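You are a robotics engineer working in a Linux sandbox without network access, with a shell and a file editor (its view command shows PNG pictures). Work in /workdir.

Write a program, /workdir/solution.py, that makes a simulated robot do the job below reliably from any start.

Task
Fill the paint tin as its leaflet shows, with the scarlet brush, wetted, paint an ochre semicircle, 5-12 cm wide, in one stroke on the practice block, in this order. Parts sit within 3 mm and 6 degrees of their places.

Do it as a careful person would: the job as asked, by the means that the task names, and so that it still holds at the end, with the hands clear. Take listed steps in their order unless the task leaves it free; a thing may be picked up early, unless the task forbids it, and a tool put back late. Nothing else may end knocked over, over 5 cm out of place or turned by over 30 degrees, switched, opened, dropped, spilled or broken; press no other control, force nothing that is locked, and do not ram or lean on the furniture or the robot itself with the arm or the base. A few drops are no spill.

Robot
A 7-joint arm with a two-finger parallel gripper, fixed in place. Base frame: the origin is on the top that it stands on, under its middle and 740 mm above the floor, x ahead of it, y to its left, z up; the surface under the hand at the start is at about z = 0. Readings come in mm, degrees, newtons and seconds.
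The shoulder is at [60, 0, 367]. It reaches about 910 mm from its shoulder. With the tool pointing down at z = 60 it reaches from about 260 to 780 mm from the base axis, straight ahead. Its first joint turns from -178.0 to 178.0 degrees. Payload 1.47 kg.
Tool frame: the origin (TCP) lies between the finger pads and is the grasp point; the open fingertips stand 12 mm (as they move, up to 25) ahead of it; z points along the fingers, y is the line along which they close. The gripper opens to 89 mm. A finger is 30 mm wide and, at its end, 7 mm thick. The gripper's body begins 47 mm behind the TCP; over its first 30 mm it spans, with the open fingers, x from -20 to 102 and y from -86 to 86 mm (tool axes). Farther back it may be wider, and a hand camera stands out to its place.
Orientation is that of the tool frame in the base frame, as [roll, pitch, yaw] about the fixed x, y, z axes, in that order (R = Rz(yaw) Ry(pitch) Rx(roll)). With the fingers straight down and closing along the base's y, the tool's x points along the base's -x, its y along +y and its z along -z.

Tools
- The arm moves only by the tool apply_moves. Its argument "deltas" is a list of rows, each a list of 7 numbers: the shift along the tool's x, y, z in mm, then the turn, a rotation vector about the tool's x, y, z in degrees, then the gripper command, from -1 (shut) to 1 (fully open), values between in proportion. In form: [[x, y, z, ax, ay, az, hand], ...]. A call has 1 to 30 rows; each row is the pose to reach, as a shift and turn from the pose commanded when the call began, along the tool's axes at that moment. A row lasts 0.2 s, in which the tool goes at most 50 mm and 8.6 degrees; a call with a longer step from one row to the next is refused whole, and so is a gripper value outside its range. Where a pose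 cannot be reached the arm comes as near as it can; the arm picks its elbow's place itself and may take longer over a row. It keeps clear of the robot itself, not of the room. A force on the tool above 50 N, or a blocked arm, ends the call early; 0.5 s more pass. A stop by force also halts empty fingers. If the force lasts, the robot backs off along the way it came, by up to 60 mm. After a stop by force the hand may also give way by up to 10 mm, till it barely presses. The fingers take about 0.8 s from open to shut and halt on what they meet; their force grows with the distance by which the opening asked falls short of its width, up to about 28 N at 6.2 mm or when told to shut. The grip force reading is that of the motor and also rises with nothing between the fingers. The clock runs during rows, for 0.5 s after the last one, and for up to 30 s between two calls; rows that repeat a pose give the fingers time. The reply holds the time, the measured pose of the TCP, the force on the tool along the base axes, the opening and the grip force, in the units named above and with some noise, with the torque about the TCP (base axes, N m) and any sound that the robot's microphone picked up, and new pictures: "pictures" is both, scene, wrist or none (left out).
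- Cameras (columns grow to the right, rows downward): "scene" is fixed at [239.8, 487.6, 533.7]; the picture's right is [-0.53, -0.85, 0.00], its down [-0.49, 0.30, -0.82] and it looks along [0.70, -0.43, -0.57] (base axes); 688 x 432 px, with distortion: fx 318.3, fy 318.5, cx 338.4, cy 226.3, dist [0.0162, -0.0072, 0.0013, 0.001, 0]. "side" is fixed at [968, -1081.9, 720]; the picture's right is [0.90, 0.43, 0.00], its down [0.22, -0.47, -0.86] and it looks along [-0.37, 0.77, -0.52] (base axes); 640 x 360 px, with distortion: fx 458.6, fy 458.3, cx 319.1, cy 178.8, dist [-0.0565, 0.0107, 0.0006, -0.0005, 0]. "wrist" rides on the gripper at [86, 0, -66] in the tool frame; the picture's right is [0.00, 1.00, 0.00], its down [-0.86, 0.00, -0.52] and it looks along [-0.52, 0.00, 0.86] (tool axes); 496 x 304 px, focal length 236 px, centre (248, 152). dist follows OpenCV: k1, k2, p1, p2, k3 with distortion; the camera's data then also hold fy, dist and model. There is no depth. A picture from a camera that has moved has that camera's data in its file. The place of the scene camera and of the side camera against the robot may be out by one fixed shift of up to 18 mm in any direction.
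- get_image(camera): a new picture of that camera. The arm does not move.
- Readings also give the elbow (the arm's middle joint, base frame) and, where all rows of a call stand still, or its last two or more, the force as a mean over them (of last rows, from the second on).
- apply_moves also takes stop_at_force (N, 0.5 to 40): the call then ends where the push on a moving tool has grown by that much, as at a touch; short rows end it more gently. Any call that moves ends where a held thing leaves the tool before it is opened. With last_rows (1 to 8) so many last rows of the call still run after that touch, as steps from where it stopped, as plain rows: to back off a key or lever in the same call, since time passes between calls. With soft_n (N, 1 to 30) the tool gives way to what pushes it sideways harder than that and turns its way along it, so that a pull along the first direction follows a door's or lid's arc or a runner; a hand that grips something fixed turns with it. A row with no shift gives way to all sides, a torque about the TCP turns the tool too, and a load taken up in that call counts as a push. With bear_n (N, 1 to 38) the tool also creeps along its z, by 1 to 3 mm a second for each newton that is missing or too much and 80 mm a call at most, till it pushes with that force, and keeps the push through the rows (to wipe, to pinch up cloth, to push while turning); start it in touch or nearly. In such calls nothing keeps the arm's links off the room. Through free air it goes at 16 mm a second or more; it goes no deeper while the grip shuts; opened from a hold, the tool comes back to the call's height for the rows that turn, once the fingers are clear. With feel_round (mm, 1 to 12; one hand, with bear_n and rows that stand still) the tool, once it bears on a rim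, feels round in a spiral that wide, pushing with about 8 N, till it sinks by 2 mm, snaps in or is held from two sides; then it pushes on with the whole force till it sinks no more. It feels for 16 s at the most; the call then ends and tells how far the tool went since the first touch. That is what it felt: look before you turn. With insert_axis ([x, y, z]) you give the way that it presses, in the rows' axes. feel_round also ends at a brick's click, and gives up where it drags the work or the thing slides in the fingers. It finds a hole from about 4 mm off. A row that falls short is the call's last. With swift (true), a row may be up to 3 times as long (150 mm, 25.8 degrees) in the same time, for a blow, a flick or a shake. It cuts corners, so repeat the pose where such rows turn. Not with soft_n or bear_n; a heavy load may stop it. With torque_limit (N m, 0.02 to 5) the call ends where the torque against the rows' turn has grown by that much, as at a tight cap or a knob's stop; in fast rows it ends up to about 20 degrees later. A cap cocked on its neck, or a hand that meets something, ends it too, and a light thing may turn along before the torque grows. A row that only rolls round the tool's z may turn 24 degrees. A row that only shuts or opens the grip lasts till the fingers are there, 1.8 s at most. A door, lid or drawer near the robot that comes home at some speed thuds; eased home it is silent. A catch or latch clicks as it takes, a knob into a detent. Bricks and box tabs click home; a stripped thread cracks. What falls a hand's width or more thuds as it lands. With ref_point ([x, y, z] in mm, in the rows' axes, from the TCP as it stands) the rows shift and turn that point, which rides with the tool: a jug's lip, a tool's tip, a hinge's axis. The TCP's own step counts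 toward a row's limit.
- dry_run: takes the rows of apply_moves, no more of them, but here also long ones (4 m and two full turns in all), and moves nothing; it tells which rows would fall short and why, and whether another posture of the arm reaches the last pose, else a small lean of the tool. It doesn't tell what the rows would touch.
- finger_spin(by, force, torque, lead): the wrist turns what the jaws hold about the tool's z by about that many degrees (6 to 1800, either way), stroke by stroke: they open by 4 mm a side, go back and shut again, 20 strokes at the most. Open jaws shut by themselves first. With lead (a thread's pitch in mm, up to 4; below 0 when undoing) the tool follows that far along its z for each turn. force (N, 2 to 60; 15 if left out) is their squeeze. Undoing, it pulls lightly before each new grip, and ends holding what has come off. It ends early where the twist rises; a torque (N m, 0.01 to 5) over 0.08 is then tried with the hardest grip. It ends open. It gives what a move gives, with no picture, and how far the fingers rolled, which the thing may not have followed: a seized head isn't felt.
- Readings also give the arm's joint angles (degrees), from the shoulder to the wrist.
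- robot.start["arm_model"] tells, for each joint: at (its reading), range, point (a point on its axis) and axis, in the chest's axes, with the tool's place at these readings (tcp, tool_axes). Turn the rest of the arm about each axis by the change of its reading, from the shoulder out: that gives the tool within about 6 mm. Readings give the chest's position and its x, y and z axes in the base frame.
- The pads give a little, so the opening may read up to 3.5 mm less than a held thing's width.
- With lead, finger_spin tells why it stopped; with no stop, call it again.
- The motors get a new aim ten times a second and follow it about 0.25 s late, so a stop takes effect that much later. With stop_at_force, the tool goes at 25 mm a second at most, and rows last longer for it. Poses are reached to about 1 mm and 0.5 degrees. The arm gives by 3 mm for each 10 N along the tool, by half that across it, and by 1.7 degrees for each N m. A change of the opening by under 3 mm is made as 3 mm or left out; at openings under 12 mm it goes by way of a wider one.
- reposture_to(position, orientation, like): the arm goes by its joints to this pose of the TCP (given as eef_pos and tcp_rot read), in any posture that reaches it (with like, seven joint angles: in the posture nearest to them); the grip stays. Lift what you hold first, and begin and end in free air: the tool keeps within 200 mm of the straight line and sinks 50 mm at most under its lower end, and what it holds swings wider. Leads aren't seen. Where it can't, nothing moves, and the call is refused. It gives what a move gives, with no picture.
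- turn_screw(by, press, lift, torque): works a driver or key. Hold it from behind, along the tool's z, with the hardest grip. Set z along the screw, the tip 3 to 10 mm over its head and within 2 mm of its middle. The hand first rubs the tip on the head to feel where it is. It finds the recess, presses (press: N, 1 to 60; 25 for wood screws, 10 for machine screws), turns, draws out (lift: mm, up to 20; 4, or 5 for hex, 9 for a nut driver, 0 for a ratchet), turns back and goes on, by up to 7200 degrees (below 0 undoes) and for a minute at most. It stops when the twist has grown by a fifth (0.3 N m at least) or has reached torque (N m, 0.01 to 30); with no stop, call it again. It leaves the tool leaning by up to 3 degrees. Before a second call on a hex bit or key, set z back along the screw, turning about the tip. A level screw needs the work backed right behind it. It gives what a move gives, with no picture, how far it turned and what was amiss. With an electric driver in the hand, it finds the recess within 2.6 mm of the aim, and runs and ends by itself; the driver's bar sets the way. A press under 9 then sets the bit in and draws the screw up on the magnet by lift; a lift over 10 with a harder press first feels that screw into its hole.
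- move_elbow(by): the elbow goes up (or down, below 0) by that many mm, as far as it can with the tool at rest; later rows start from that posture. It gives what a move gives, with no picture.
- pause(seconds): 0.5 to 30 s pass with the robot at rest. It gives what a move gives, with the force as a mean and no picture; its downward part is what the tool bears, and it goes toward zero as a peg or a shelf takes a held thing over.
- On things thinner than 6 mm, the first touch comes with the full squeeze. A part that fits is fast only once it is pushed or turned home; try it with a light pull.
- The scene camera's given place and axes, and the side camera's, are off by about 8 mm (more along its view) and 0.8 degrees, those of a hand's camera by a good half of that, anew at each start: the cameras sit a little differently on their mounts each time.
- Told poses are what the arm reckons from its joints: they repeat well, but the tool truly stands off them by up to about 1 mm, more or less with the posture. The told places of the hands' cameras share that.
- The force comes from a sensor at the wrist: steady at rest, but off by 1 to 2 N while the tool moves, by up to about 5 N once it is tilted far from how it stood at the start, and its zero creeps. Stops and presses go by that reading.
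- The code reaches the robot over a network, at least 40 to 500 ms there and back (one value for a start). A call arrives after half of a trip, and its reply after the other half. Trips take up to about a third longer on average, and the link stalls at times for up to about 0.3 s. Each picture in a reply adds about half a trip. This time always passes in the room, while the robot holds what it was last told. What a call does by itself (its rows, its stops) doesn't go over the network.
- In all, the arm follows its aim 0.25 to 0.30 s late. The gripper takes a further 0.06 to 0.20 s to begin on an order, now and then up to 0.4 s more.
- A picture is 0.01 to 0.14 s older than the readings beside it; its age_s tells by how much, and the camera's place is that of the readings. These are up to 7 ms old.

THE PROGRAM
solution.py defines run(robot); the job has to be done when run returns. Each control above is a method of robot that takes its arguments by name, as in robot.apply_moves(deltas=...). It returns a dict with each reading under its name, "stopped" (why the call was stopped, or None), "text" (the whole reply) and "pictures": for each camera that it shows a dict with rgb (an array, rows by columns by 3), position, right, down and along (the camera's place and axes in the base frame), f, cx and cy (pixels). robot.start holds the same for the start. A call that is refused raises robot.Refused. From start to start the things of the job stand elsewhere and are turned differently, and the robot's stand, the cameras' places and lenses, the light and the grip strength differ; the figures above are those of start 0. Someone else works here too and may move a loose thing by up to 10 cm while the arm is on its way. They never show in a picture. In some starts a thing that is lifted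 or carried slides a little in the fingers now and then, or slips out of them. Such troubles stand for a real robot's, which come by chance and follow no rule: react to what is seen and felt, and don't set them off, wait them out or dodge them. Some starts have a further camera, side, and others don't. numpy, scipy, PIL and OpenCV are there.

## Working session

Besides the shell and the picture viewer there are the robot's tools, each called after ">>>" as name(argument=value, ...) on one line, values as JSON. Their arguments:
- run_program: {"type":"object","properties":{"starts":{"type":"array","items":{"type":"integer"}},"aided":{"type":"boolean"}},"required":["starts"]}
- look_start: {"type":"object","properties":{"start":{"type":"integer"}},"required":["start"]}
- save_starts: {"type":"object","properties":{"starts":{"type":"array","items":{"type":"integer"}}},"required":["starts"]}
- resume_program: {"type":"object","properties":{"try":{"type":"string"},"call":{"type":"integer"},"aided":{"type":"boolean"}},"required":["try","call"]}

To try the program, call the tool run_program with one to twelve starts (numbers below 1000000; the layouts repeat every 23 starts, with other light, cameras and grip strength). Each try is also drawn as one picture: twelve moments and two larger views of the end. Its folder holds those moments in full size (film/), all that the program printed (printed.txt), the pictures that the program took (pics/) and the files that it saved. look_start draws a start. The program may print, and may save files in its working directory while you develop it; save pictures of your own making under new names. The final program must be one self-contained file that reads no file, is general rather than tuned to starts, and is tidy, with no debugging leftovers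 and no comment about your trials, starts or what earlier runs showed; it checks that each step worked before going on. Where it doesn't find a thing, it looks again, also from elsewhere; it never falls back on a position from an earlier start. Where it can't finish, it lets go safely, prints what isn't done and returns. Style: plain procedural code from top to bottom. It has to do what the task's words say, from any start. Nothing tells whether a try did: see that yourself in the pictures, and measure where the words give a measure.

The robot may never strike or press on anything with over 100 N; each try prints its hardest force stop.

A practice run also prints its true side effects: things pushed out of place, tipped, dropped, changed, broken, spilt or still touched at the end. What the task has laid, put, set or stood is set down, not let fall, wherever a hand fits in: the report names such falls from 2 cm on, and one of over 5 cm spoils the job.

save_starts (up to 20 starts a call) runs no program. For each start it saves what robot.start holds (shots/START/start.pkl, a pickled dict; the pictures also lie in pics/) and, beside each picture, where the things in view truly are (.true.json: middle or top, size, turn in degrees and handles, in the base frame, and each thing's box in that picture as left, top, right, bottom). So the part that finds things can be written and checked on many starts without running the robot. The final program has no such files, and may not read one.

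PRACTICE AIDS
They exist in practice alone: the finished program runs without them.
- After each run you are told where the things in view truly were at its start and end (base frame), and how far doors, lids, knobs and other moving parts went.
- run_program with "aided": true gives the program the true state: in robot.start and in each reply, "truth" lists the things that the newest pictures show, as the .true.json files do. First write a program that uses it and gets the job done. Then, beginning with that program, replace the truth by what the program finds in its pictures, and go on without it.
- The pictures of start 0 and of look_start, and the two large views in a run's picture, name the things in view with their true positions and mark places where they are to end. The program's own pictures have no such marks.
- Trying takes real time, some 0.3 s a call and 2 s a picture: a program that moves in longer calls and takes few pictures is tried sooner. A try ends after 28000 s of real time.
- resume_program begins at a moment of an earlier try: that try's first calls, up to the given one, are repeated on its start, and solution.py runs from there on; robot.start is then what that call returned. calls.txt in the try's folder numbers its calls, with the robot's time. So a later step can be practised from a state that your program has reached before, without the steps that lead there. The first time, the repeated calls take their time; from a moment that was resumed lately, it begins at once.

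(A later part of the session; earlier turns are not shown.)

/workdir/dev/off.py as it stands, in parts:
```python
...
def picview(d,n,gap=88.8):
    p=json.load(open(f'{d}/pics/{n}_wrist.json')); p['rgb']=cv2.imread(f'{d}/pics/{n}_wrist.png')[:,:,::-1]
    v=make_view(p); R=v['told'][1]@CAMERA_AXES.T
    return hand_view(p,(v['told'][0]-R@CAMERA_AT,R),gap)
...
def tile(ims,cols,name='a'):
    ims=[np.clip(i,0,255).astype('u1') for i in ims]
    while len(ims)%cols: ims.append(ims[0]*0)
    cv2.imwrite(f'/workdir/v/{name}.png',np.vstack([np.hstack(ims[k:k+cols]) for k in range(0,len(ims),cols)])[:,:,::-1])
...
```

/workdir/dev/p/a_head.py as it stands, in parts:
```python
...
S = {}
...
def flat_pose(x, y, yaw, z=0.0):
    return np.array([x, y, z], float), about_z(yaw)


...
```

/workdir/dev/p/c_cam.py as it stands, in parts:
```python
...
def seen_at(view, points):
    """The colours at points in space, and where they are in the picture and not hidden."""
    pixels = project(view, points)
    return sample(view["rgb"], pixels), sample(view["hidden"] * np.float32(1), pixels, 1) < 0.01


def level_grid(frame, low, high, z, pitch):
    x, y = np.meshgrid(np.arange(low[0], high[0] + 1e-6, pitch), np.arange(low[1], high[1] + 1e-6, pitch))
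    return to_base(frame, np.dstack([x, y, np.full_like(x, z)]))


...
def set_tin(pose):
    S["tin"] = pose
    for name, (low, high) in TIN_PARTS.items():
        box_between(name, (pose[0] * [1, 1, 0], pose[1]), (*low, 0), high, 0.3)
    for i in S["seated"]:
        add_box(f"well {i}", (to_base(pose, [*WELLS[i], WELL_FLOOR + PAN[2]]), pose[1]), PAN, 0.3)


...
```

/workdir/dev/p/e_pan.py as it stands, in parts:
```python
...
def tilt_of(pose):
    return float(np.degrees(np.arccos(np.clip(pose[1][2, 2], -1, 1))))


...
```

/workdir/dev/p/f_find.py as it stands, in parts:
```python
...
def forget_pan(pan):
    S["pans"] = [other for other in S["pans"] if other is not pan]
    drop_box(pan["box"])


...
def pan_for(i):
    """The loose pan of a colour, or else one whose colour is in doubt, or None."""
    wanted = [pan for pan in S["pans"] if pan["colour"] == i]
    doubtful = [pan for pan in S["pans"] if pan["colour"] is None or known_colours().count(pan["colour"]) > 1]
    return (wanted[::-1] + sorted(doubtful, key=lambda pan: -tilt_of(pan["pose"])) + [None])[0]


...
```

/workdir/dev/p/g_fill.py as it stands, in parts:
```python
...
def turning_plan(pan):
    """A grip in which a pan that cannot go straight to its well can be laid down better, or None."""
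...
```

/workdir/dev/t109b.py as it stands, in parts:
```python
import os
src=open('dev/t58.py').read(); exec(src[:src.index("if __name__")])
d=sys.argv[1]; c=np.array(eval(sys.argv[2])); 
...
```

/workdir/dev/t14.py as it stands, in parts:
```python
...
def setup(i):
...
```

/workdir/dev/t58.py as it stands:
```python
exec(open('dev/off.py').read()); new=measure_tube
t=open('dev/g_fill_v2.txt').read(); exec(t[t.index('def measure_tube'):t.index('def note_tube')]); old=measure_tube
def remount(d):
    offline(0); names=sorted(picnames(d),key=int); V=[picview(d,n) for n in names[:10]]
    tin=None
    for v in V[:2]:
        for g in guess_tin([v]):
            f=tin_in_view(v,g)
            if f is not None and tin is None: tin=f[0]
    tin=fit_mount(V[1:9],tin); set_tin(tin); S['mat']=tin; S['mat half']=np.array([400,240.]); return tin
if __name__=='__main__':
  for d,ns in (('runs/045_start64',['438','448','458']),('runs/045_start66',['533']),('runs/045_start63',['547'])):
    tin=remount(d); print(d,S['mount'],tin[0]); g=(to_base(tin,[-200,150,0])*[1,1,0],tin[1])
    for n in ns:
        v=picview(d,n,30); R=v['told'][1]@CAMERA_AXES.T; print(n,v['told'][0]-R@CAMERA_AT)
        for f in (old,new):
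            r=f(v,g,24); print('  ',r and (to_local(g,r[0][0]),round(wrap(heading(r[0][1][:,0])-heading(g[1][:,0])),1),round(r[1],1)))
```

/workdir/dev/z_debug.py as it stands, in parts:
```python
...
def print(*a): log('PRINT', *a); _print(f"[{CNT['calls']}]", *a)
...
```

View /workdir/v/c.png

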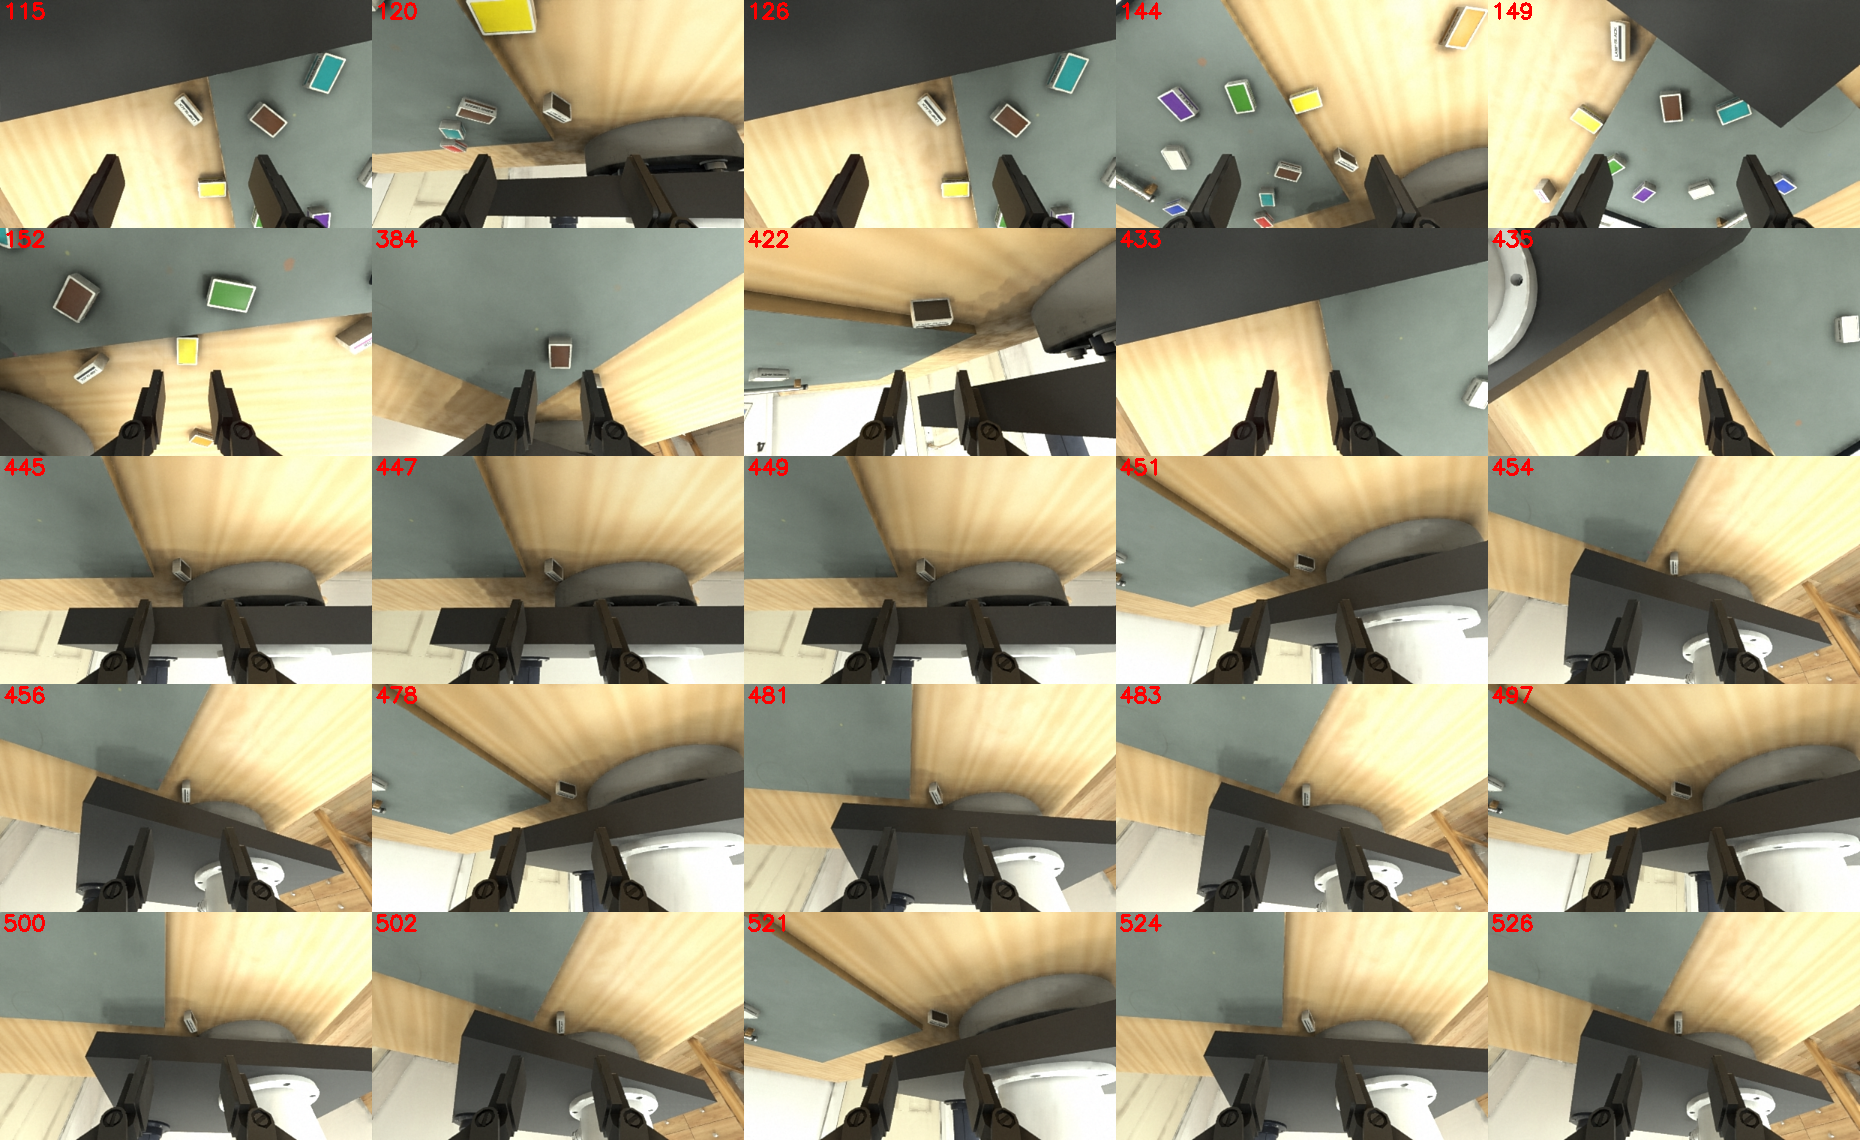

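```bash
cd /workdir && sed -n '1,8p;40,56p;91,146p;165,420p' dev/p/g_fill.py
```

```text
# ---------------------------------------------------------------- taking and setting down

def lowest(R, gap, load=None):
    """How far below the TCP the hand and its load reach."""
    balls = hand_balls(gap) if load is None else np.r_[hand_balls(gap), load]
    return -float((balls[:, :3] @ R[2] - balls[:, 3]).min())


        raise Trouble("the fingers did not shut on the thing")
    S["load"], S["width"] = reach["load"], opening()
    withdraw(12)
    check_hold()


def check_hold():
    if opening() < S["width"] - 3:
        raise Trouble("the thing slipped out of the fingers")


def withdraw(step=20):
    if S["way out"] is not None:
        move_to(S["way out"], None, step)
        S["way out"] = None


def set_aside(tilt, clearance=50):
    """Lay what is held on a free place, with the tool at a tilt: the place.

    Where it touches too high, something has come to lie there, and another place is tried.
    """
    load, gap, yaw = S["load"], opening() + 12, heading(tool_pose()[1][:, 1]) + 90
    middle, occupied = load[:, :3].mean(axis=0), []
    for place in free_places(clearance)[:60]:
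        if any(np.linalg.norm(place - other) < clearance + 20 for other in occupied):
            continue
        reaches = []
        for R in (hand_down(yaw + more, tilt) for more in range(0, 360, 45)):
            p = place - R @ middle * [1, 1, 0] - UP * (load[:, :3] @ R[2] - load[:, 3]).min()
            reaches.append(plan_reach(p, R, gap, (), load))
        if any(reaches):
            reach = min(filter(None, reaches), key=lambda option: effort(option["hover"]))
            carry_to(reach)
            if touch_down(*reach["tool"], 3, 8) < 6 or len(occupied) == 2:
                let_go(gap)
                return place
            occupied.append(place)
            withdraw()
    raise Trouble("no free place")


def set_down_here():
    """Lower what is held until it touches, and open the fingers there."""
    S["way out"] = here = tool_pose()[0]
    move_to(here * [1, 1, 0], None, 5, stop_at_force=3)
    let_go(opening() + 12)


def recover():
    """After a step that failed: back off, and set down or let go of what is in the fingers."""
    try:
        command("pause", seconds=0.5)
        lost = S["load"] is not None and opening() < S["width"] - 3
        was_held, place = S["held"], tool_pose()[0]
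        if lost:
            S["load"] = S["held"] = None
        withdraw()
        if S["held"] == "pan":
            examine(set_aside(S["laying tilt"]))
        elif S["held"] == "tube":
            lay_tube_aside()
        elif S["held"] == "brush":
            return_brush()
        else:
            set_opening(50)
            if lost and was_held == "pan":
                find_tin_again()
                look_round(place)
    except Trouble as trouble:
        print(f"While backing off: {trouble}")


# ---------------------------------------------------------------- filling the tin

def pan_width(side):
    return 2 * PAN[int(side % 180 == 0)]


def grip_on_pan(pose, grip):
    """The tool's pose on a pan.

    A grip is (side, tilt, skew, aside, depth). Side 0 or 180 takes the pan by its ends and 90 or 270
    by its long sides. With a skew the pads meet these faces at an angle, and set the pan straight as
    they shut. Aside and depth place the fingertips from the pan's middle, along the tool's x and z.
    """
    side, tilt, skew, aside, depth = grip
    R = pose[1] @ hand_down(side, tilt) @ about_x(skew)
    return pose[0] + R @ [aside, 0, depth - tip_ahead(pan_width(side))], R


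def plan_grip(pan, grip):
    tool, width = grip_on_pan(pan["pose"], grip), pan_width(grip[0])
    if any(np.linalg.norm(p - tool[0]) < 7 and R[:, 2] @ tool[1][:, 2] > 0.97 and abs(R[:, 1] @ tool[1][:, 1]) > 0.9
           for p, R in S["failed grips"]):
        return None
    corners = to_local(tool, to_base(pan["pose"], grid_points((-1, 1), (-1, 1), (-1, 1)) * PAN))
    for spare in (14, 7):
        reach = plan_reach(*tool, width + spare, (pan["box"],), np.c_[corners, np.zeros(8)])
        if reach is not None:
            return {**reach, "grip": grip, "cost": 0.1 * effort(reach["hover"]) + 3 * (spare < 10)}
    return None


def seating_grip(i, side):
    """The grip by the top of the ends in which a pan goes into its well, clear of its neighbours."""
    shift = 3 * ((i % 6 > 0 and i - 1 in S["seated"]) - (i % 6 < 5 and i + 1 in S["seated"]))
    return side, 0, 0, shift * (1 if side == 0 else -1), 5 - PAN[2]


def seating_tool(i, side):
    centre, R = well_pose(i)
    return grip_on_pan((centre - UP * S["tin"][0][2], R), seating_grip(i, side))


def plan_seating(i, side, load=None):
    return plan_reach(*seating_tool(i, side), 36, (), load)


def direct_plan(i, pan):
    """A grip in which a flat pan can go straight to its well, or None."""
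    if pan["colour"] == i and tilt_of(pan["pose"]) < 1:
        for side in ((180, 0) if i % 6 < 3 else (0, 180)):
            plans = [plan_grip(pan, (taken_from, *seating_grip(i, side)[1:])) for taken_from in (0, 180)]
            if any(plans) and plan_seating(i, side):
                return {**min(filter(None, plans), key=lambda plan: plan["cost"]), "laying tilt": 0, "side": side}
    return None


def deepest_grip(pan, *grip):
    """How deep the fingers can go round a pan before they meet something."""
    width, ignore = pan_width(grip[0]), (pan["box"], "clutter")
    for depth in np.arange(6, -10, -0.75):
        p, R = grip_on_pan(pan["pose"], (*grip, depth))
        if all(hand_room(p, R, gap, ignore) > 0.3 for gap in (width + 7, width)):
            return depth
    return -20


def ways_to_lay(side, tilt, upside_down):
    """The tool's tilts for laying down a pan held in a grip, each with a cost.

    A pan that is let go at a roll of up to 40 degrees falls flat. One that cannot be turned so far
    at once is put on its long side, to be taken again.
    """
    rolls = {} if upside_down else {0: 0, 15: 1.2, 30: 2.4, 40: 5}
    if side % 180 == 0:
        rolls.update({80: 31, 90: 30, 100: 31})
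    ways = [(wrap(tilt - sign * roll), cost) for roll, cost in rolls.items() for sign in (1, -1)]
    return [(laying, cost + 0.02 * abs(laying)) for laying, cost in ways if -45 <= laying <= 50]


def turning_grips(pan, side, tilt, skew):
    """The grips at one attitude that hold enough of a pan: (cost, grip, tilt for laying it down), best first."""
    down = -(pan["pose"][1] @ hand_down(side, tilt) @ about_x(skew))[2, 2]
    ways = ways_to_lay(side, tilt, tilt_of(pan["pose"]) > 135)
    if down < 0.4 or not ways:
        return []
    across, lost = pan_width(side + 90) / 2, pan_width(side) / 2 * np.sin(np.radians(abs(skew)))
    face = grid_points(np.arange(0.5 - across, across), (0,), np.arange(-5, 6)) @ hand_down(0, tilt)
    grips = []
    for aside in range(-16, 17, 4):
        free = deepest_grip(pan, side, tilt, skew, aside)
        for laying, cost in ways:
            up = hand_down(0, laying)[2]
            depth = min(free, (aside * up[0] - 15 * abs(up[0]) - (face @ up).min() - 1) / -up[2])
            area = np.sum(within(face[:, 0], face[:, 2], (aside, depth - lost - 8), (15, 8)))
            if area >= 15:
                grips.append((cost + 500 / area + 6 * (1 - down), (side, tilt, skew, aside, depth), laying))
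    return sorted(grips)


def turning_plan(pan):
    """A grip in which a pan that cannot go straight to its well can be laid down better, or None."""
    plans = []
    for skews in ((0,), (12, -12), (24, -24)):
        for side, tilt, skew in itertools.product(range(0, 360, 90), range(-180, 180, 10), skews):
            for cost, grip, laying in turning_grips(pan, side, tilt, skew)[:9:3]:
                plan = plan_grip(pan, grip)
                if plan is not None:
                    plans.append({**plan, "cost": plan["cost"] + cost + 0.5 * abs(skew), "laying tilt": laying})
                    break
        if any(plan["cost"] < 30 + 25 * (tilt_of(pan["pose"]) > 135) for plan in plans):
            break
    return min(plans, key=lambda plan: plan["cost"], default=None)


def take_pan(pan, plan):
    """Look at a pan once more and take it; False if it lies so differently that a new plan is due."""
    check_pan(pan, hover_over(plan))
    p, R = grip_on_pan(pan["pose"], plan["grip"])
    if np.linalg.norm(p - plan["tool"][0]) > 3.5 or np.linalg.norm(rotation_vector(R.T @ plan["tool"][1])) > 6:
        return False
    forget_pan(pan)
    S["laying tilt"] = plan["laying tilt"]
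    try:
        take({**plan, "tool": (p, R)}, pan_width(plan["grip"][0]))
    except Trouble:
        S["load"] = None
        S["failed grips"].append((p, R))
        set_opening(plan["gap"])
        withdraw()
        look_round(pan["pose"][0])
        raise
    S["held"] = "pan"
    return True


def lower_into_tin(pose_for, plan_for, play):
    """Carry what is held over its place in the tin and lower it until it is down at the right height."""
    for _ in range(2):
        carry_to(plan_for())
        if check_tin(look()):
            break
    else:
        raise Trouble("the tin could not be measured")
    p, R = pose_for()
    for offset in ((0, 0, 0), (2, 0, 0), (-2, 0, 0), (0, 2, 0), (0, -2, 0)):
        if touch_down(p + R @ offset * [1, 1, 0], R, 3.5) < play:
            return
        move_by(4 * UP)
    raise Trouble("it did not go into its place")


def sits_in_well(i, view):
    """Whether paint of the right colour shows squarely in a well; white paint has no outline to go by."""
    centre, R = well_pose(i)
    shifts = grid_points(np.arange(-5, 6), np.arange(-5, 6), (0,))
    best = shifts[pan_scores([view], centre + shifts, np.tile(R, (len(shifts), 1, 1)), 0.6)[:, 2].argmax()]
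    return colour_of([view], (centre, R)) == i and (i == WHITE or np.linalg.norm(best) < 3.1)


def note_seated(i):
    S["seated"].add(i)
    set_tin(S["tin"])
    return True


def fill_well(i):
    """One step towards having a pan in its well: True once it is there."""
    if pan_for(i) is None:
        search_for_pans(lambda: pan_for(i) is not None)
    pan = pan_for(i)
    if pan["colour"] == i and tilt_of(pan["pose"]) < 1 and np.linalg.norm(pan["pose"][0] - well_pose(i)[0]) < 2.5:
        forget_pan(pan)
        return note_seated(i)
    plan = direct_plan(i, pan) or turning_plan(pan)
    if plan is None:
        S["failed grips"].clear()
        forget_pan(pan)
        if pan["colour"] == i:
            examine(pan["pose"][0])
        raise Trouble("no way to grip the pan")
    if not take_pan(pan, plan):
        return False
    S["failed grips"], S["failed searches"] = [], 0
    if "side" not in plan:
        examine(set_aside(plan["laying tilt"]))
        return False
    lower_into_tin(lambda: seating_tool(i, plan["side"]), lambda: plan_seating(i, plan["side"], S["load"]), 3)
    let_go(36)
    view = look()
    check_tin(view)
    if sits_in_well(i, view) or sits_in_well(i, look_at(well_pose(i)[0], 165)):
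        return note_seated(i)
    examine(well_pose(i)[0])
    raise Trouble("the pan did not show as seated")


# ---------------------------------------------------------------- the tube

def band_darkness(inner, band, outer):
    return np.minimum((inner + outer) / 2 - band, 3 * (outer - band))


def tube_likeness(rgb, pitch):
    """For each spot of a picture from above: how clearly a pale bar with a dark band at each end lies along it."""
    def mean_over(image, length, width):
        means = cv2.blur(image, (int(length / pitch) | 1, int(width / pitch) | 1))
        return lambda x, y: np.roll(means, (-round(y / pitch), -round(x / pitch)), (0, 1))

    pale, light = rgb.min(axis=2), rgb.max(axis=2)
    body, edge, band = mean_over(pale, 26, 4), mean_over(pale, 26, 1), mean_over(light, 2, 7)
    beside = sum(np.min([edge(0, side * y) for y in (4, 5, 7)], axis=0) for side in (-1, 1)) / 2
    ridge = body(0, 0) - beside
    signs = [np.min([np.roll(ridge, round(x / pitch), 1) for x in (-26, 0, 26)], axis=0)]
    for side in (-1, 1):
        inner, middle, outer = (band(side * (BAND + k), 0) for k in (-3, 0, 3))
        dark = np.minimum(band_darkness(inner, middle, outer), body(0, 0) - middle)
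        signs.append(cv2.dilate(dark, np.ones((1, int(9 / pitch)), np.uint8)))
    return np.cbrt(np.prod(np.maximum(signs, 0), axis=0))


def tube_guesses(views, frame, level, reach, pitch, yaws):
    """For each turn from a frame, the place within reach that looks most like the tube: (score, pose), best first."""
    points = level_grid(frame, (-reach - 60,) * 2, (reach + 60,) * 2, level + TUBE_RADIUS, pitch)
    rgb, known = from_above(views, points)
    known &= to_local(S["mat"], points)[..., 1] < S["mat half"][1] + 35
    rgb, rim, found = filled(rgb, known), int(60 / pitch), []
    for yaw in yaws:
        turned = cv2.warpAffine(rgb, cv2.getRotationMatrix2D((len(rgb) // 2,) * 2, yaw, 1), rgb.shape[:2])
        _, score, _, spot = cv2.minMaxLoc(tube_likeness(turned, pitch)[rim:-rim, rim:-rim])
        R = frame[1] @ about_z(yaw)
        found.append((score, (frame[0] * [1, 1, 0] + R @ [*(np.array(spot) * pitch - reach), 0], R)))
    return sorted(found, key=lambda guess: -guess[0])


def measure_tube(view, guess, level):
    """The tube's pose and the height of its middle, from the dark bands at its ends; None if it doesn't show."""
    score, axis = tube_guesses([view], guess, level, 12, 0.5, range(-10, 11))[0]
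    if score < TUBE_LIKENESS:
        return None
    bands = []
    for side in (-1, 1):
        patch = level_grid(axis, (side * BAND - 14, -7), (side * BAND + 14, 7), level + TUBE_RADIUS, 0.25)[:, ::side]
        rgb, visible = seen_at(view, patch)
        shade = cv2.blur(rgb.mean(axis=2), (7, 25))
        dip = band_darkness(shade[:, :-24], shade[:, 12:-12], shade[:, 24:]) * visible[:, 12:-12]
        dip[:14] = dip[-14:] = 0
        innermost = np.argmax(dip.max(axis=0) > max(18, 0.5 * dip.max()) - 0.1)
        if dip.max() < 18 or not visible[14:-14, innermost:innermost + 32].all():
            return None
        dip[:, innermost + 16:] = 0
        weight = np.maximum(dip - 0.75 * dip.max(), 0)[..., None]
        bands.append((patch[:, 12:-12] * weight).sum(axis=(0, 1)) / weight.sum())
    eye, run = view["pose"][0], bands[1] - bands[0]
    middle = eye + (np.mean(bands, axis=0) - eye) * 2 * BAND / np.linalg.norm(run)
    return flat_pose(*middle[:2], heading(run)), middle[2] - TUBE_RADIUS
```

```bash
cd /workdir && cat dev/p/f_find.py
```

```text
# ---------------------------------------------------------------- finding pans

def colour_number(rgb):
    """Which of the leaflet's colours a paint has."""
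    red, green, blue = rgb = np.minimum(rgb / S["white"], 255 / S["white"].max())
    chroma, hue = np.ptp(rgb), heading([red - (green + blue) / 2, 0.866 * (green - blue)])
    if chroma < np.interp(rgb.min(), [100, 150], [16, 45]):
        return WHITE if rgb.max() > 155 else BLACK
    if rgb.max() < 190 and (chroma < 45 and -10 < hue < 40 or chroma < 80 and 6 < hue < 29):
        return UMBER
    return int(np.abs(wrap(HUES - hue)).argmin())


def colour_of(views, pose):
    rgb = paint_colour(views, pose)
    return None if rgb is None else colour_number(rgb)


def levels_near(place, reach):
    """The heights of the surfaces within reach of a place."""
    levels = set()
    for point in place + grid_points((-reach, 0, reach), (-reach, 0, reach), (0,)) @ S["mat"][1].T:
        if on_tin(point):
            levels |= {CHART_TOP} if to_local(S["tin"], point)[1] > 62 else {WELL_FLOOR, TRAY_TOP}
        elif on_block(point):
            levels.add(PAPER_TOP)
        else:
            levels.add(MAT_TOP if on_mat(point) else 0.0)
    return sorted(levels)


def well_pose(i):
    return to_base(S["tin"], [*WELLS[i], WELL_FLOOR + PAN[2]]), S["tin"][1]


def known_pans(place, distance):
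    """The poses of the loose and the seated pans within a distance of a place, the nearest first."""
    poses = [pan["pose"] for pan in S["pans"]] + [well_pose(i) for i in S["seated"]]
    poses.sort(key=lambda pose: np.linalg.norm((pose[0] - place)[:2]))
    return [pose for pose in poses if np.linalg.norm((pose[0] - place)[:2]) < distance]


def known_colours():
    return [pan["colour"] for pan in S["pans"]] + list(S["seated"])


def note_pan(pose, colour):
    pan = {"pose": pose, "colour": colour, "box": f"pan {next(S['numbers'])}", "unmoved": False}
    S["pans"].append(pan)
    add_box(pan["box"], pose, PAN, 1.0)
    return pan


def forget_pan(pan):
    S["pans"] = [other for other in S["pans"] if other is not pan]
    drop_box(pan["box"])


def is_upright(pose):
    """Tell the white pan from one that lies upside down, by how high the lettering on its side is."""
    across = pose[1][:, 0] * np.sign(pose[1][:, 0] @ (pose[0] - S["shoulder"]))
    view = look_at(pose[0], 150, 1.5 * across - UP)
    side = np.sign((view["pose"][0] - pose[0]) @ pose[1][:, 0]) * PAN[0]
    run, heights = np.arange(-12, 12.1, 0.25), np.arange(-4, 4.1, 0.25)
    shade = seen_at(view, to_base(pose, grid_points((side,), run, heights)))[0].min(axis=1).reshape(len(run), -1)
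    roughness = np.abs(shade - gaussian_filter1d(shade, 6, axis=0))[16:-16].mean(axis=0) / (shade.mean(axis=0) + 1)
    return heights[roughness.argmax()] > 0


def fit_any_way(views, place, reach, levels, others=()):
    """The best of the flat and the leaning fits, as (score, pose); a pan is taken to be right side up."""
    score, pose = max((any_pan(views, place, reach, levels, others) for _ in range(2)), key=lambda fit: fit[0])
    if tilt_of(pose) > 135:
        pose = pose[0], pose[1] @ about_y(180)
    flat = flat_pan(views, pose[0], 3.2, levels, others)
    if flat[0] > 0.95 * score or tilt_of(pose) < 9 and flat[0] > 30:
        return flat if on_white(pose[0]) else (max(score, flat[0]), flat[1])
    return score, pose


def unclear_pan(views, place, levels):
    """The pose of a pan that lies on another one, or on white with only a faint outline to show; else None."""
    levels, others = levels + [level + 2 * PAN[2] for level in levels], known_pans(place, 60)
    fits = flat_pan(views, place, 19, levels, others), fit_any_way(views, place, 19, levels, others)
    for score, pose in sorted(fits, key=lambda fit: -fit[0]):
        outline, colour = pan_scores(views, pose[0][None], pose[1][None], 0.6)[0, 0], colour_of(views, pose)
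        if (score > 68 or outline > 18 and on_white(pose[0])) and (colour == WHITE or colour not in known_colours()):
            return pose
    return None


def least_score(pose, colour):
    """How well a fit must score to count; a colour that has been searched for in vain needs less."""
    allowance = 0 if colour in known_colours() else 15 * S["failed searches"]
    return max(38 + 10 * (tilt_of(pose) > 45 and on_tin(pose[0])) - allowance, 18)


def examine(place):
    """Look closely at a place and note the new pan that lies there, if there is one."""
    levels, outward = levels_near(place, 26), heading(place - S["shoulder"])
    place = np.array([place[0], place[1], max(levels) + PAN[2]])
    slants = [about_z(outward + aside) @ [0.6, 0, -1] for aside in (0, 120, 240)]
    views = [look_at(place, 165, slants[0])]
    score, pose = flat_pan(views, place, 11, levels)
    if score < 100 or len(levels) > 1 or known_pans(pose[0], 10):
        least = 20 if on_white(place) else 34
        if score < least and any_pan(views, place, 11, levels)[0] < least:
            return None
        views += [look_at(place, 165, slant) for slant in slants[1:]]
        score, pose = fit_any_way(views, place, 11, levels)
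    if score < least_score(pose, colour_of(views, pose)) or known_pans(pose[0], 10):
        pose = unclear_pan(views, place, levels)
        if pose is None:
            return None
    colour = colour_of(views, pose)
    if colour == WHITE and tilt_of(pose) < 1 and not is_upright(pose):
        pose, colour = (pose[0], pose[1] @ about_y(180)), None
    return note_pan(pose, colour)


def examine_spots(spots, enough, apart=20):
    """Examine in turn the likely places that lie apart from the known pans, until enough() holds."""
    for spot in spots:
        if enough():
            break
        if not known_pans(spot, apart):
            try:
                examine(spot)
            except Trouble as trouble:
                print(f"A place could not be examined: {trouble}")
    return enough()


def look_round(place):
    """Examine a place, and whatever else stands out near it."""
    examine(place)
    spots = loose_spots([look_at(place * [1, 1, 0], 220)])
    examine_spots([spot for spot in spots if np.linalg.norm((spot - place)[:2]) < 90][:3], lambda: False)


def pan_for(i):
    """The loose pan of a colour, or else one whose colour is in doubt, or None."""
    wanted = [pan for pan in S["pans"] if pan["colour"] == i]
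    doubtful = [pan for pan in S["pans"] if pan["colour"] is None or known_colours().count(pan["colour"]) > 1]
    return (wanted[::-1] + sorted(doubtful, key=lambda pan: -tilt_of(pan["pose"])) + [None])[0]


def search_for_pans(enough):
    """Go over the bench again, from where the hand is outwards, until enough() holds."""
    here = tool_pose()[0]
    for before in sorted(S["survey"], key=lambda view: np.linalg.norm(on_level(view, view["centre"], 0) - here)):
        travel(before["posture"])
        if examine_spots(new_spots(before, look())[:5], enough):
            return
    if examine_spots(loose_spots(survey(240, S["tin"][1] @ [0, 0.35, -1]))[:30], enough):
        return
    if not examine_spots([pose[0] for pose in known_pans(here, 1000)], enough, 0):
        S["failed searches"] += 1
        raise Trouble("a pan was not found")


def check_pan(pan, view):
    """Measure a pan again from just above it; where it does not show, look at the place more closely."""
    centre, R = pan["pose"]
    foot = centre - UP * (np.abs(R[2]) @ PAN)
    if tilt_of(pan["pose"]) < 1 and unit(view["pose"][0] - centre)[2] > 0.5:
        score, pose = flat_pan([view], centre, 4.8, [foot[2]])
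        pose = pose[0], pose[1] @ about_z(180 * (pose[1][:, 0] @ R[:, 0] < 0))
        same = colour_of([view], pose) in (pan["colour"], WHITE, None)
    else:
        score, seen = search_pan([view], foot[None], R[None], np.array([1, 1, 0.3, 2, 2, 2]), [(1, 80, 0.6)] * 4)
        pose, same = pan["pose"], np.linalg.norm(seen[0] - centre) < 4
    if score >= 34 and same:
        pan["pose"] = pose
        add_box(pan["box"], pose, PAN, 1.0)
    elif not pan["unmoved"]:
        forget_pan(pan)
        again = examine(centre)
        if again is not None:
            again["unmoved"] = np.linalg.norm(again["pose"][0] - centre) < 3 and again["colour"] == pan["colour"]
        raise Trouble("the pan did not show as it was")
```

```bash
cd /workdir && grep -n "def look_at" -A32 dev/p/*.py | cut -d- -f3-; cat > dev/t110b.py <<'EOF'
__name__='x'; exec(open('dev/t14.py').read())
for i in map(int,sys.argv[1:]):
    setup(i); out=[]
    for k in range(12):
        pan=pan_for(k)
        if tilt_of(pan['pose'])>60:
            plan=turning_plan(pan); R=plan['tool'][1]
            out.append(f"{k}: at {pan['pose'][0].round()} t{tilt_of(pan['pose']):.0f} g{np.round(plan['grip']).astype(int).tolist()} l{plan['laying tilt']:.0f} c{plan['cost']:.0f} gap{plan['gap']:.0f}")
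        forget_pan(pan); S['seated'].add(k); set_tin(S['tin'])
    print(i,' | '.join(out),flush=True)
EOF
python3 dev/t110b.py 2 4 6 12 14 16 18 20 22; for s in 68 91 114 137 160 183; do echo "== $s"; cat runs/*_start$s/printed.txt | cut -c1-80; done
```

```text
dev/p/c_cam.py:109:def look_at(target, distance, slant=None, aside=0.0):
    for farther in (0, 40, 90, 160):
        if travel_if_free(look_posture(np.asarray(target, float), distance + farther, slant, aside)):
            return look()
    raise Trouble("no place to look from")


def contrasts(rgb):
    red, green, blue = rgb[..., 0], rgb[..., 1], rgb[..., 2]
    return np.stack([(red + green + blue) / 3, red - green, 0.8 * ((red + green) / 2 - blue)], axis=-1)


def from_above(views, points):
    """The colours at level points, each from the picture that shows it most steeply, and where any does."""
    rgb, nearest = np.zeros(points.shape, np.float32), np.full(points.shape[:-1], np.inf)
    for view in views:
        colour, visible = seen_at(view, points)
        aside = np.linalg.norm((points - view["pose"][0])[..., :2], axis=-1)
        better = visible & (aside < nearest) & ~stand_hides(view["pose"][0], points, 2)
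        rgb[better], nearest[better] = colour[better], aside[better]
    return rgb, np.isfinite(nearest)


def filled(rgb, known):
    """The picture with each unknown spot in the colour of the nearest known one."""
    rows, columns = distance_transform_edt(~known, return_distances=False, return_indices=True)
    return np.where(known[..., None], rgb, cv2.blur(rgb[rows, columns], (15, 15)))


def best_matches(views, draw, radius, z, frame, reach, pitch, yaws, count=1, skip=None, weights=1):
    """Where a flat drawing fits the pictures best: a list of (score, pose), best first.

    draw(x, y) gives the drawing's colours at points of its own frame, with NaN outside it. The weights
2 9: at [297. 122.  10.] t90 g[0, 60, 0, -8, 1] l20 c12 gap44
4 7: at [130. 707.  10.] t90 g[0, 90, -12, 8, 3] l50 c18 gap44
6 1: at [404. 208.  10.] t90 g[180, -40, 0, 8, 4] l-10 c11 gap44
12 5: at [ 306. -133.   10.] t90 g[0, 70, 0, 4, 0] l40 c10 gap44
14 2: at [482. 433.  10.] t90 g[180, -120, 0, -4, 2] l-30 c38 gap44 | 4: at [132. 606.  10.] t90 g[180, -30, 0, 12, 4] l0 c11 gap44
16 1: at [117. 274.   6.] t180 g[0, -130, 0, 8, -3] l-30 c46 gap44
18 4: at [402. 134.  10.] t90 g[0, 60, 0, -8, 1] l20 c12 gap44
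20 9: at [323. 139.  10.] t90 g[0, 90, 0, 8, 5] l50 c10 gap44 | 10: at [389. 214.  10.] t90 g[180, -60, 0, 8, 1] l-20 c13 gap44
== 68
The tin is filled and the semicircle is painted.
== 91
Trying again: the thing slipped out of the fingers
Trying again: the pan did not show as it was
The tin is filled and the semicircle is painted.
== 114
Trying again: it did not go into its place
Trying again: the fingers did not shut on the thing
Trying again: the fingers met something on the way down
Trying again: no way to grip the pan
Trying again: the fingers met something on the way down
The tin is filled and the semicircle is painted.
== 137
Trying again: the arm stopped on its way (the held thing left the tool; the comm
Trying again: the fingers did not shut on the thing
The tin is filled and the semicircle is painted.
Trying again: the thing slipped out of the fingers
Trying again: no free way
While backing off: no free way
While backing off: no free way
While backing off: no free way
While backing off: no free way
While backing off: no free way
While backing off: no free way
While backing off: no free way
While backing off: no free way
While backing off: no free way
While backing off: no free way
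While backing off: no free way
While backing off: no free way
While backing off: no free way
While backing off: no free way
While backing off: no free way
While backing off: no free way
Not done: the cadmium red pan, the rose pan, the violet pan, the cobalt blue pan
While backing off: no free way
forced detours, none found: [47, 0]
== 160
Trying again: the fingers did not shut on the thing
Trying again: the fingers met something on the way down
Trying again: the fingers did not shut on the thing
Trying again: no way to grip the pan
Trying again: the fingers did not shut on the thing
Trying again: the fingers did not shut on the thing
Trying again: the fingers did not shut on the thing
The tin is filled and the semicircle is painted.
== 183
Trying again: the pan did not show as it was
Trying again: the fingers did not shut on the thing
Trying again: the fingers met something on the way down
Trying again: the fingers met something on the way down
Trying again: no way to grip the pan
Trying again: the arm stopped on its way (the held thing left the tool; the comm
The tin is filled and the semicircle is painted.Traceback (most recent call last):
  File "/workdir/dev/t110b.py", line 7, in <module>
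    plan=turning_plan(pan); R=plan['tool'][1]
                              ~~~~^^^^^^^^
TypeError: 'NoneType' object is not subscriptable
```

```bash
cd /workdir && grep -n "def stand_hides" -A14 dev/p/*.py | cut -d- -f3-; grep -n "def look_posture" -A34 dev/p/*.py | cut -d- -f3-; grep -n "pan_width" dev/p/*.py; grep -n "def any_pan" -A30 dev/p/e_pan.py | cut -d- -f2-
```

```text
dev/p/c_cam.py:99:def stand_hides(eye, points, margin=8.0):
    """Where the robot's own stand lies between the eye and the points."""
    hidden = np.zeros(np.shape(points)[:-1], bool)
    for name in ("stand", "foot", "column"):
        centre, _, half, _ = S["boxes"][name]
        ends = np.array([centre + side * (half + margin) - points for side in (-1, 1)]) / (eye - points + 1e-9)
        hidden |= np.maximum(ends.min(axis=0).max(axis=-1), 0) < np.minimum(ends.max(axis=0).min(axis=-1), 1)
    return hidden


def look_at(target, distance, slant=None, aside=0.0):
    for farther in (0, 40, 90, 160):
        if travel_if_free(look_posture(np.asarray(target, float), distance + farther, slant, aside)):
            return look()
    raise Trouble("no place to look from")
dev/p/c_cam.py:79:def look_posture(target, distance, slant=None, aside=0.0):
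    """A posture that has the target in the clear part of the picture, seen along about the given direction."""
    slant = -UP if slant is None else unit(slant)
    outward = heading(target - S["shoulder"])
    options = []
    for yaw, tilt in itertools.product(range(-180, 180, 20), (-30, -15, 0, 15, 30, 45, 60)):
        R = hand_down(outward + yaw, tilt)
        line = R @ CAMERA_AXES @ unit([0, -0.08 + aside, 1])
        off = np.degrees(np.arccos(np.clip(line @ slant, -1, 1)))
        options.append((off + 0.15 * abs(tilt), target - distance * line - R @ CAMERA_AT, R))
    best = (np.inf, None)
    for cost, p, R in sorted(options, key=lambda option: option[0]):
        if cost > best[0] - 3:
            break
        q = posture_for(p, R, opening(), load=S["load"], room=12)
        if q is not None and not stand_hides(p + R @ CAMERA_AT, target):
            best = min(best, (cost + 0.35 * effort(q), q), key=lambda option: option[0])
    return best[1]


def stand_hides(eye, points, margin=8.0):
    """Where the robot's own stand lies between the eye and the points."""
    hidden = np.zeros(np.shape(points)[:-1], bool)
    for name in ("stand", "foot", "column"):
        centre, _, half, _ = S["boxes"][name]
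        ends = np.array([centre + side * (half + margin) - points for side in (-1, 1)]) / (eye - points + 1e-9)
        hidden |= np.maximum(ends.min(axis=0).max(axis=-1), 0) < np.minimum(ends.max(axis=0).min(axis=-1), 1)
    return hidden


def look_at(target, distance, slant=None, aside=0.0):
    for farther in (0, 40, 90, 160):
        if travel_if_free(look_posture(np.asarray(target, float), distance + farther, slant, aside)):
            return look()
    raise Trouble("no place to look from")
dev/p/g_fill.py:167:def pan_width(side):
dev/p/g_fill.py:180:    return pose[0] + R @ [aside, 0, depth - tip_ahead(pan_width(side))], R
dev/p/g_fill.py:184:    tool, width = grip_on_pan(pan["pose"], grip), pan_width(grip[0])
dev/p/g_fill.py:223:    width, ignore = pan_width(grip[0]), (pan["box"], "clutter")
dev/p/g_fill.py:250:    across, lost = pan_width(side + 90) / 2, pan_width(side) / 2 * np.sin(np.radians(abs(skew)))
dev/p/g_fill.py:288:        take({**plan, "tool": (p, R)}, pan_width(plan["grip"][0]))
110:def any_pan(views, place, reach, levels, others=()):
    """The best fit of a pan that lies or leans in any way."""
    chance, count = S["chance"], 14000
    roll = chance.choice([0, 90, 180], count, p=[0.6, 0.25, 0.15])
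    pitch = 90 * (chance.random(count) < 0.04)
    lean = chance.uniform(12, 48, count) * (chance.random(count) < np.where(roll == 0, 0.9, 0.4))
    towards, yaw = chance.uniform(0, 360, (2, count))
    turns = (Rotation.from_euler("ZXZ", np.c_[towards, lean, yaw], degrees=True)
             * Rotation.from_euler("XY", np.c_[pitch, roll], degrees=True)).as_matrix()
    places = np.c_[place[:2] + chance.normal(size=(count, 2)) * reach / 2, chance.choice(levels, count)]
    return search_pan(views, places, turns, np.array([1.1, 1.1, 0.8, 6, 6, 5]),
                      [(250, 14, 1), (120, 16, 0.9), (50, 24, 0.7), (20, 40, 0.5), (10, 60, 0.35), (5, 80, 0.25),
                       (2, 120, 0.15), (1, 150, 0.1), (1, 1, 0.1)], others)


def tilt_of(pose):
    return float(np.degrees(np.arccos(np.clip(pose[1][2, 2], -1, 1))))


def paint_colour(views, pose):
    """The paint's colour in the pictures that show it, or None."""
    spots = to_base(pose, grid_points(np.linspace(-5, 5, 4), np.linspace(-10, 10, 6), (PAN[2],)))
    colours = [np.median(rgb, axis=0) for view in views for rgb, visible in [seen_at(view, spots)]
               if visible.all() and unit(view["pose"][0] - pose[0]) @ pose[1][:, 2] > 0.35]
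    return min(colours, key=min, default=None)
```

```bash
cd /workdir && cat > dev/t111b.py <<'EOF'
import os
src=open('dev/t58.py').read(); exec(src[:src.index("if __name__")])
d='runs/106_start505'; tin=remount(d); ims=[]
for nm in ('120','152','422','445'):
    v=picview(d,nm,50); g=level_grid(flat_pose(0,0,0),(-60,-140),(220,200),0,0.6)
    im=seen_at(v,g)[0][::-1].copy()
    px=lambda x,y:(int((x+60)/0.6),int((200-y)/0.6))
    cv2.circle(im,px(0,0),int(110/0.6),(255,0,0),1); cv2.rectangle(im,px(-100,110),px(100,-100),(0,0,255),1); cv2.circle(im,px(106,106),3,(0,255,0),-1); cv2.circle(im,px(174,121),3,(0,255,0),-1)
    ims.append(im)
tile(ims,4,'c')
EOF
python3 dev/t111b.py
```

```text
(no output)
```

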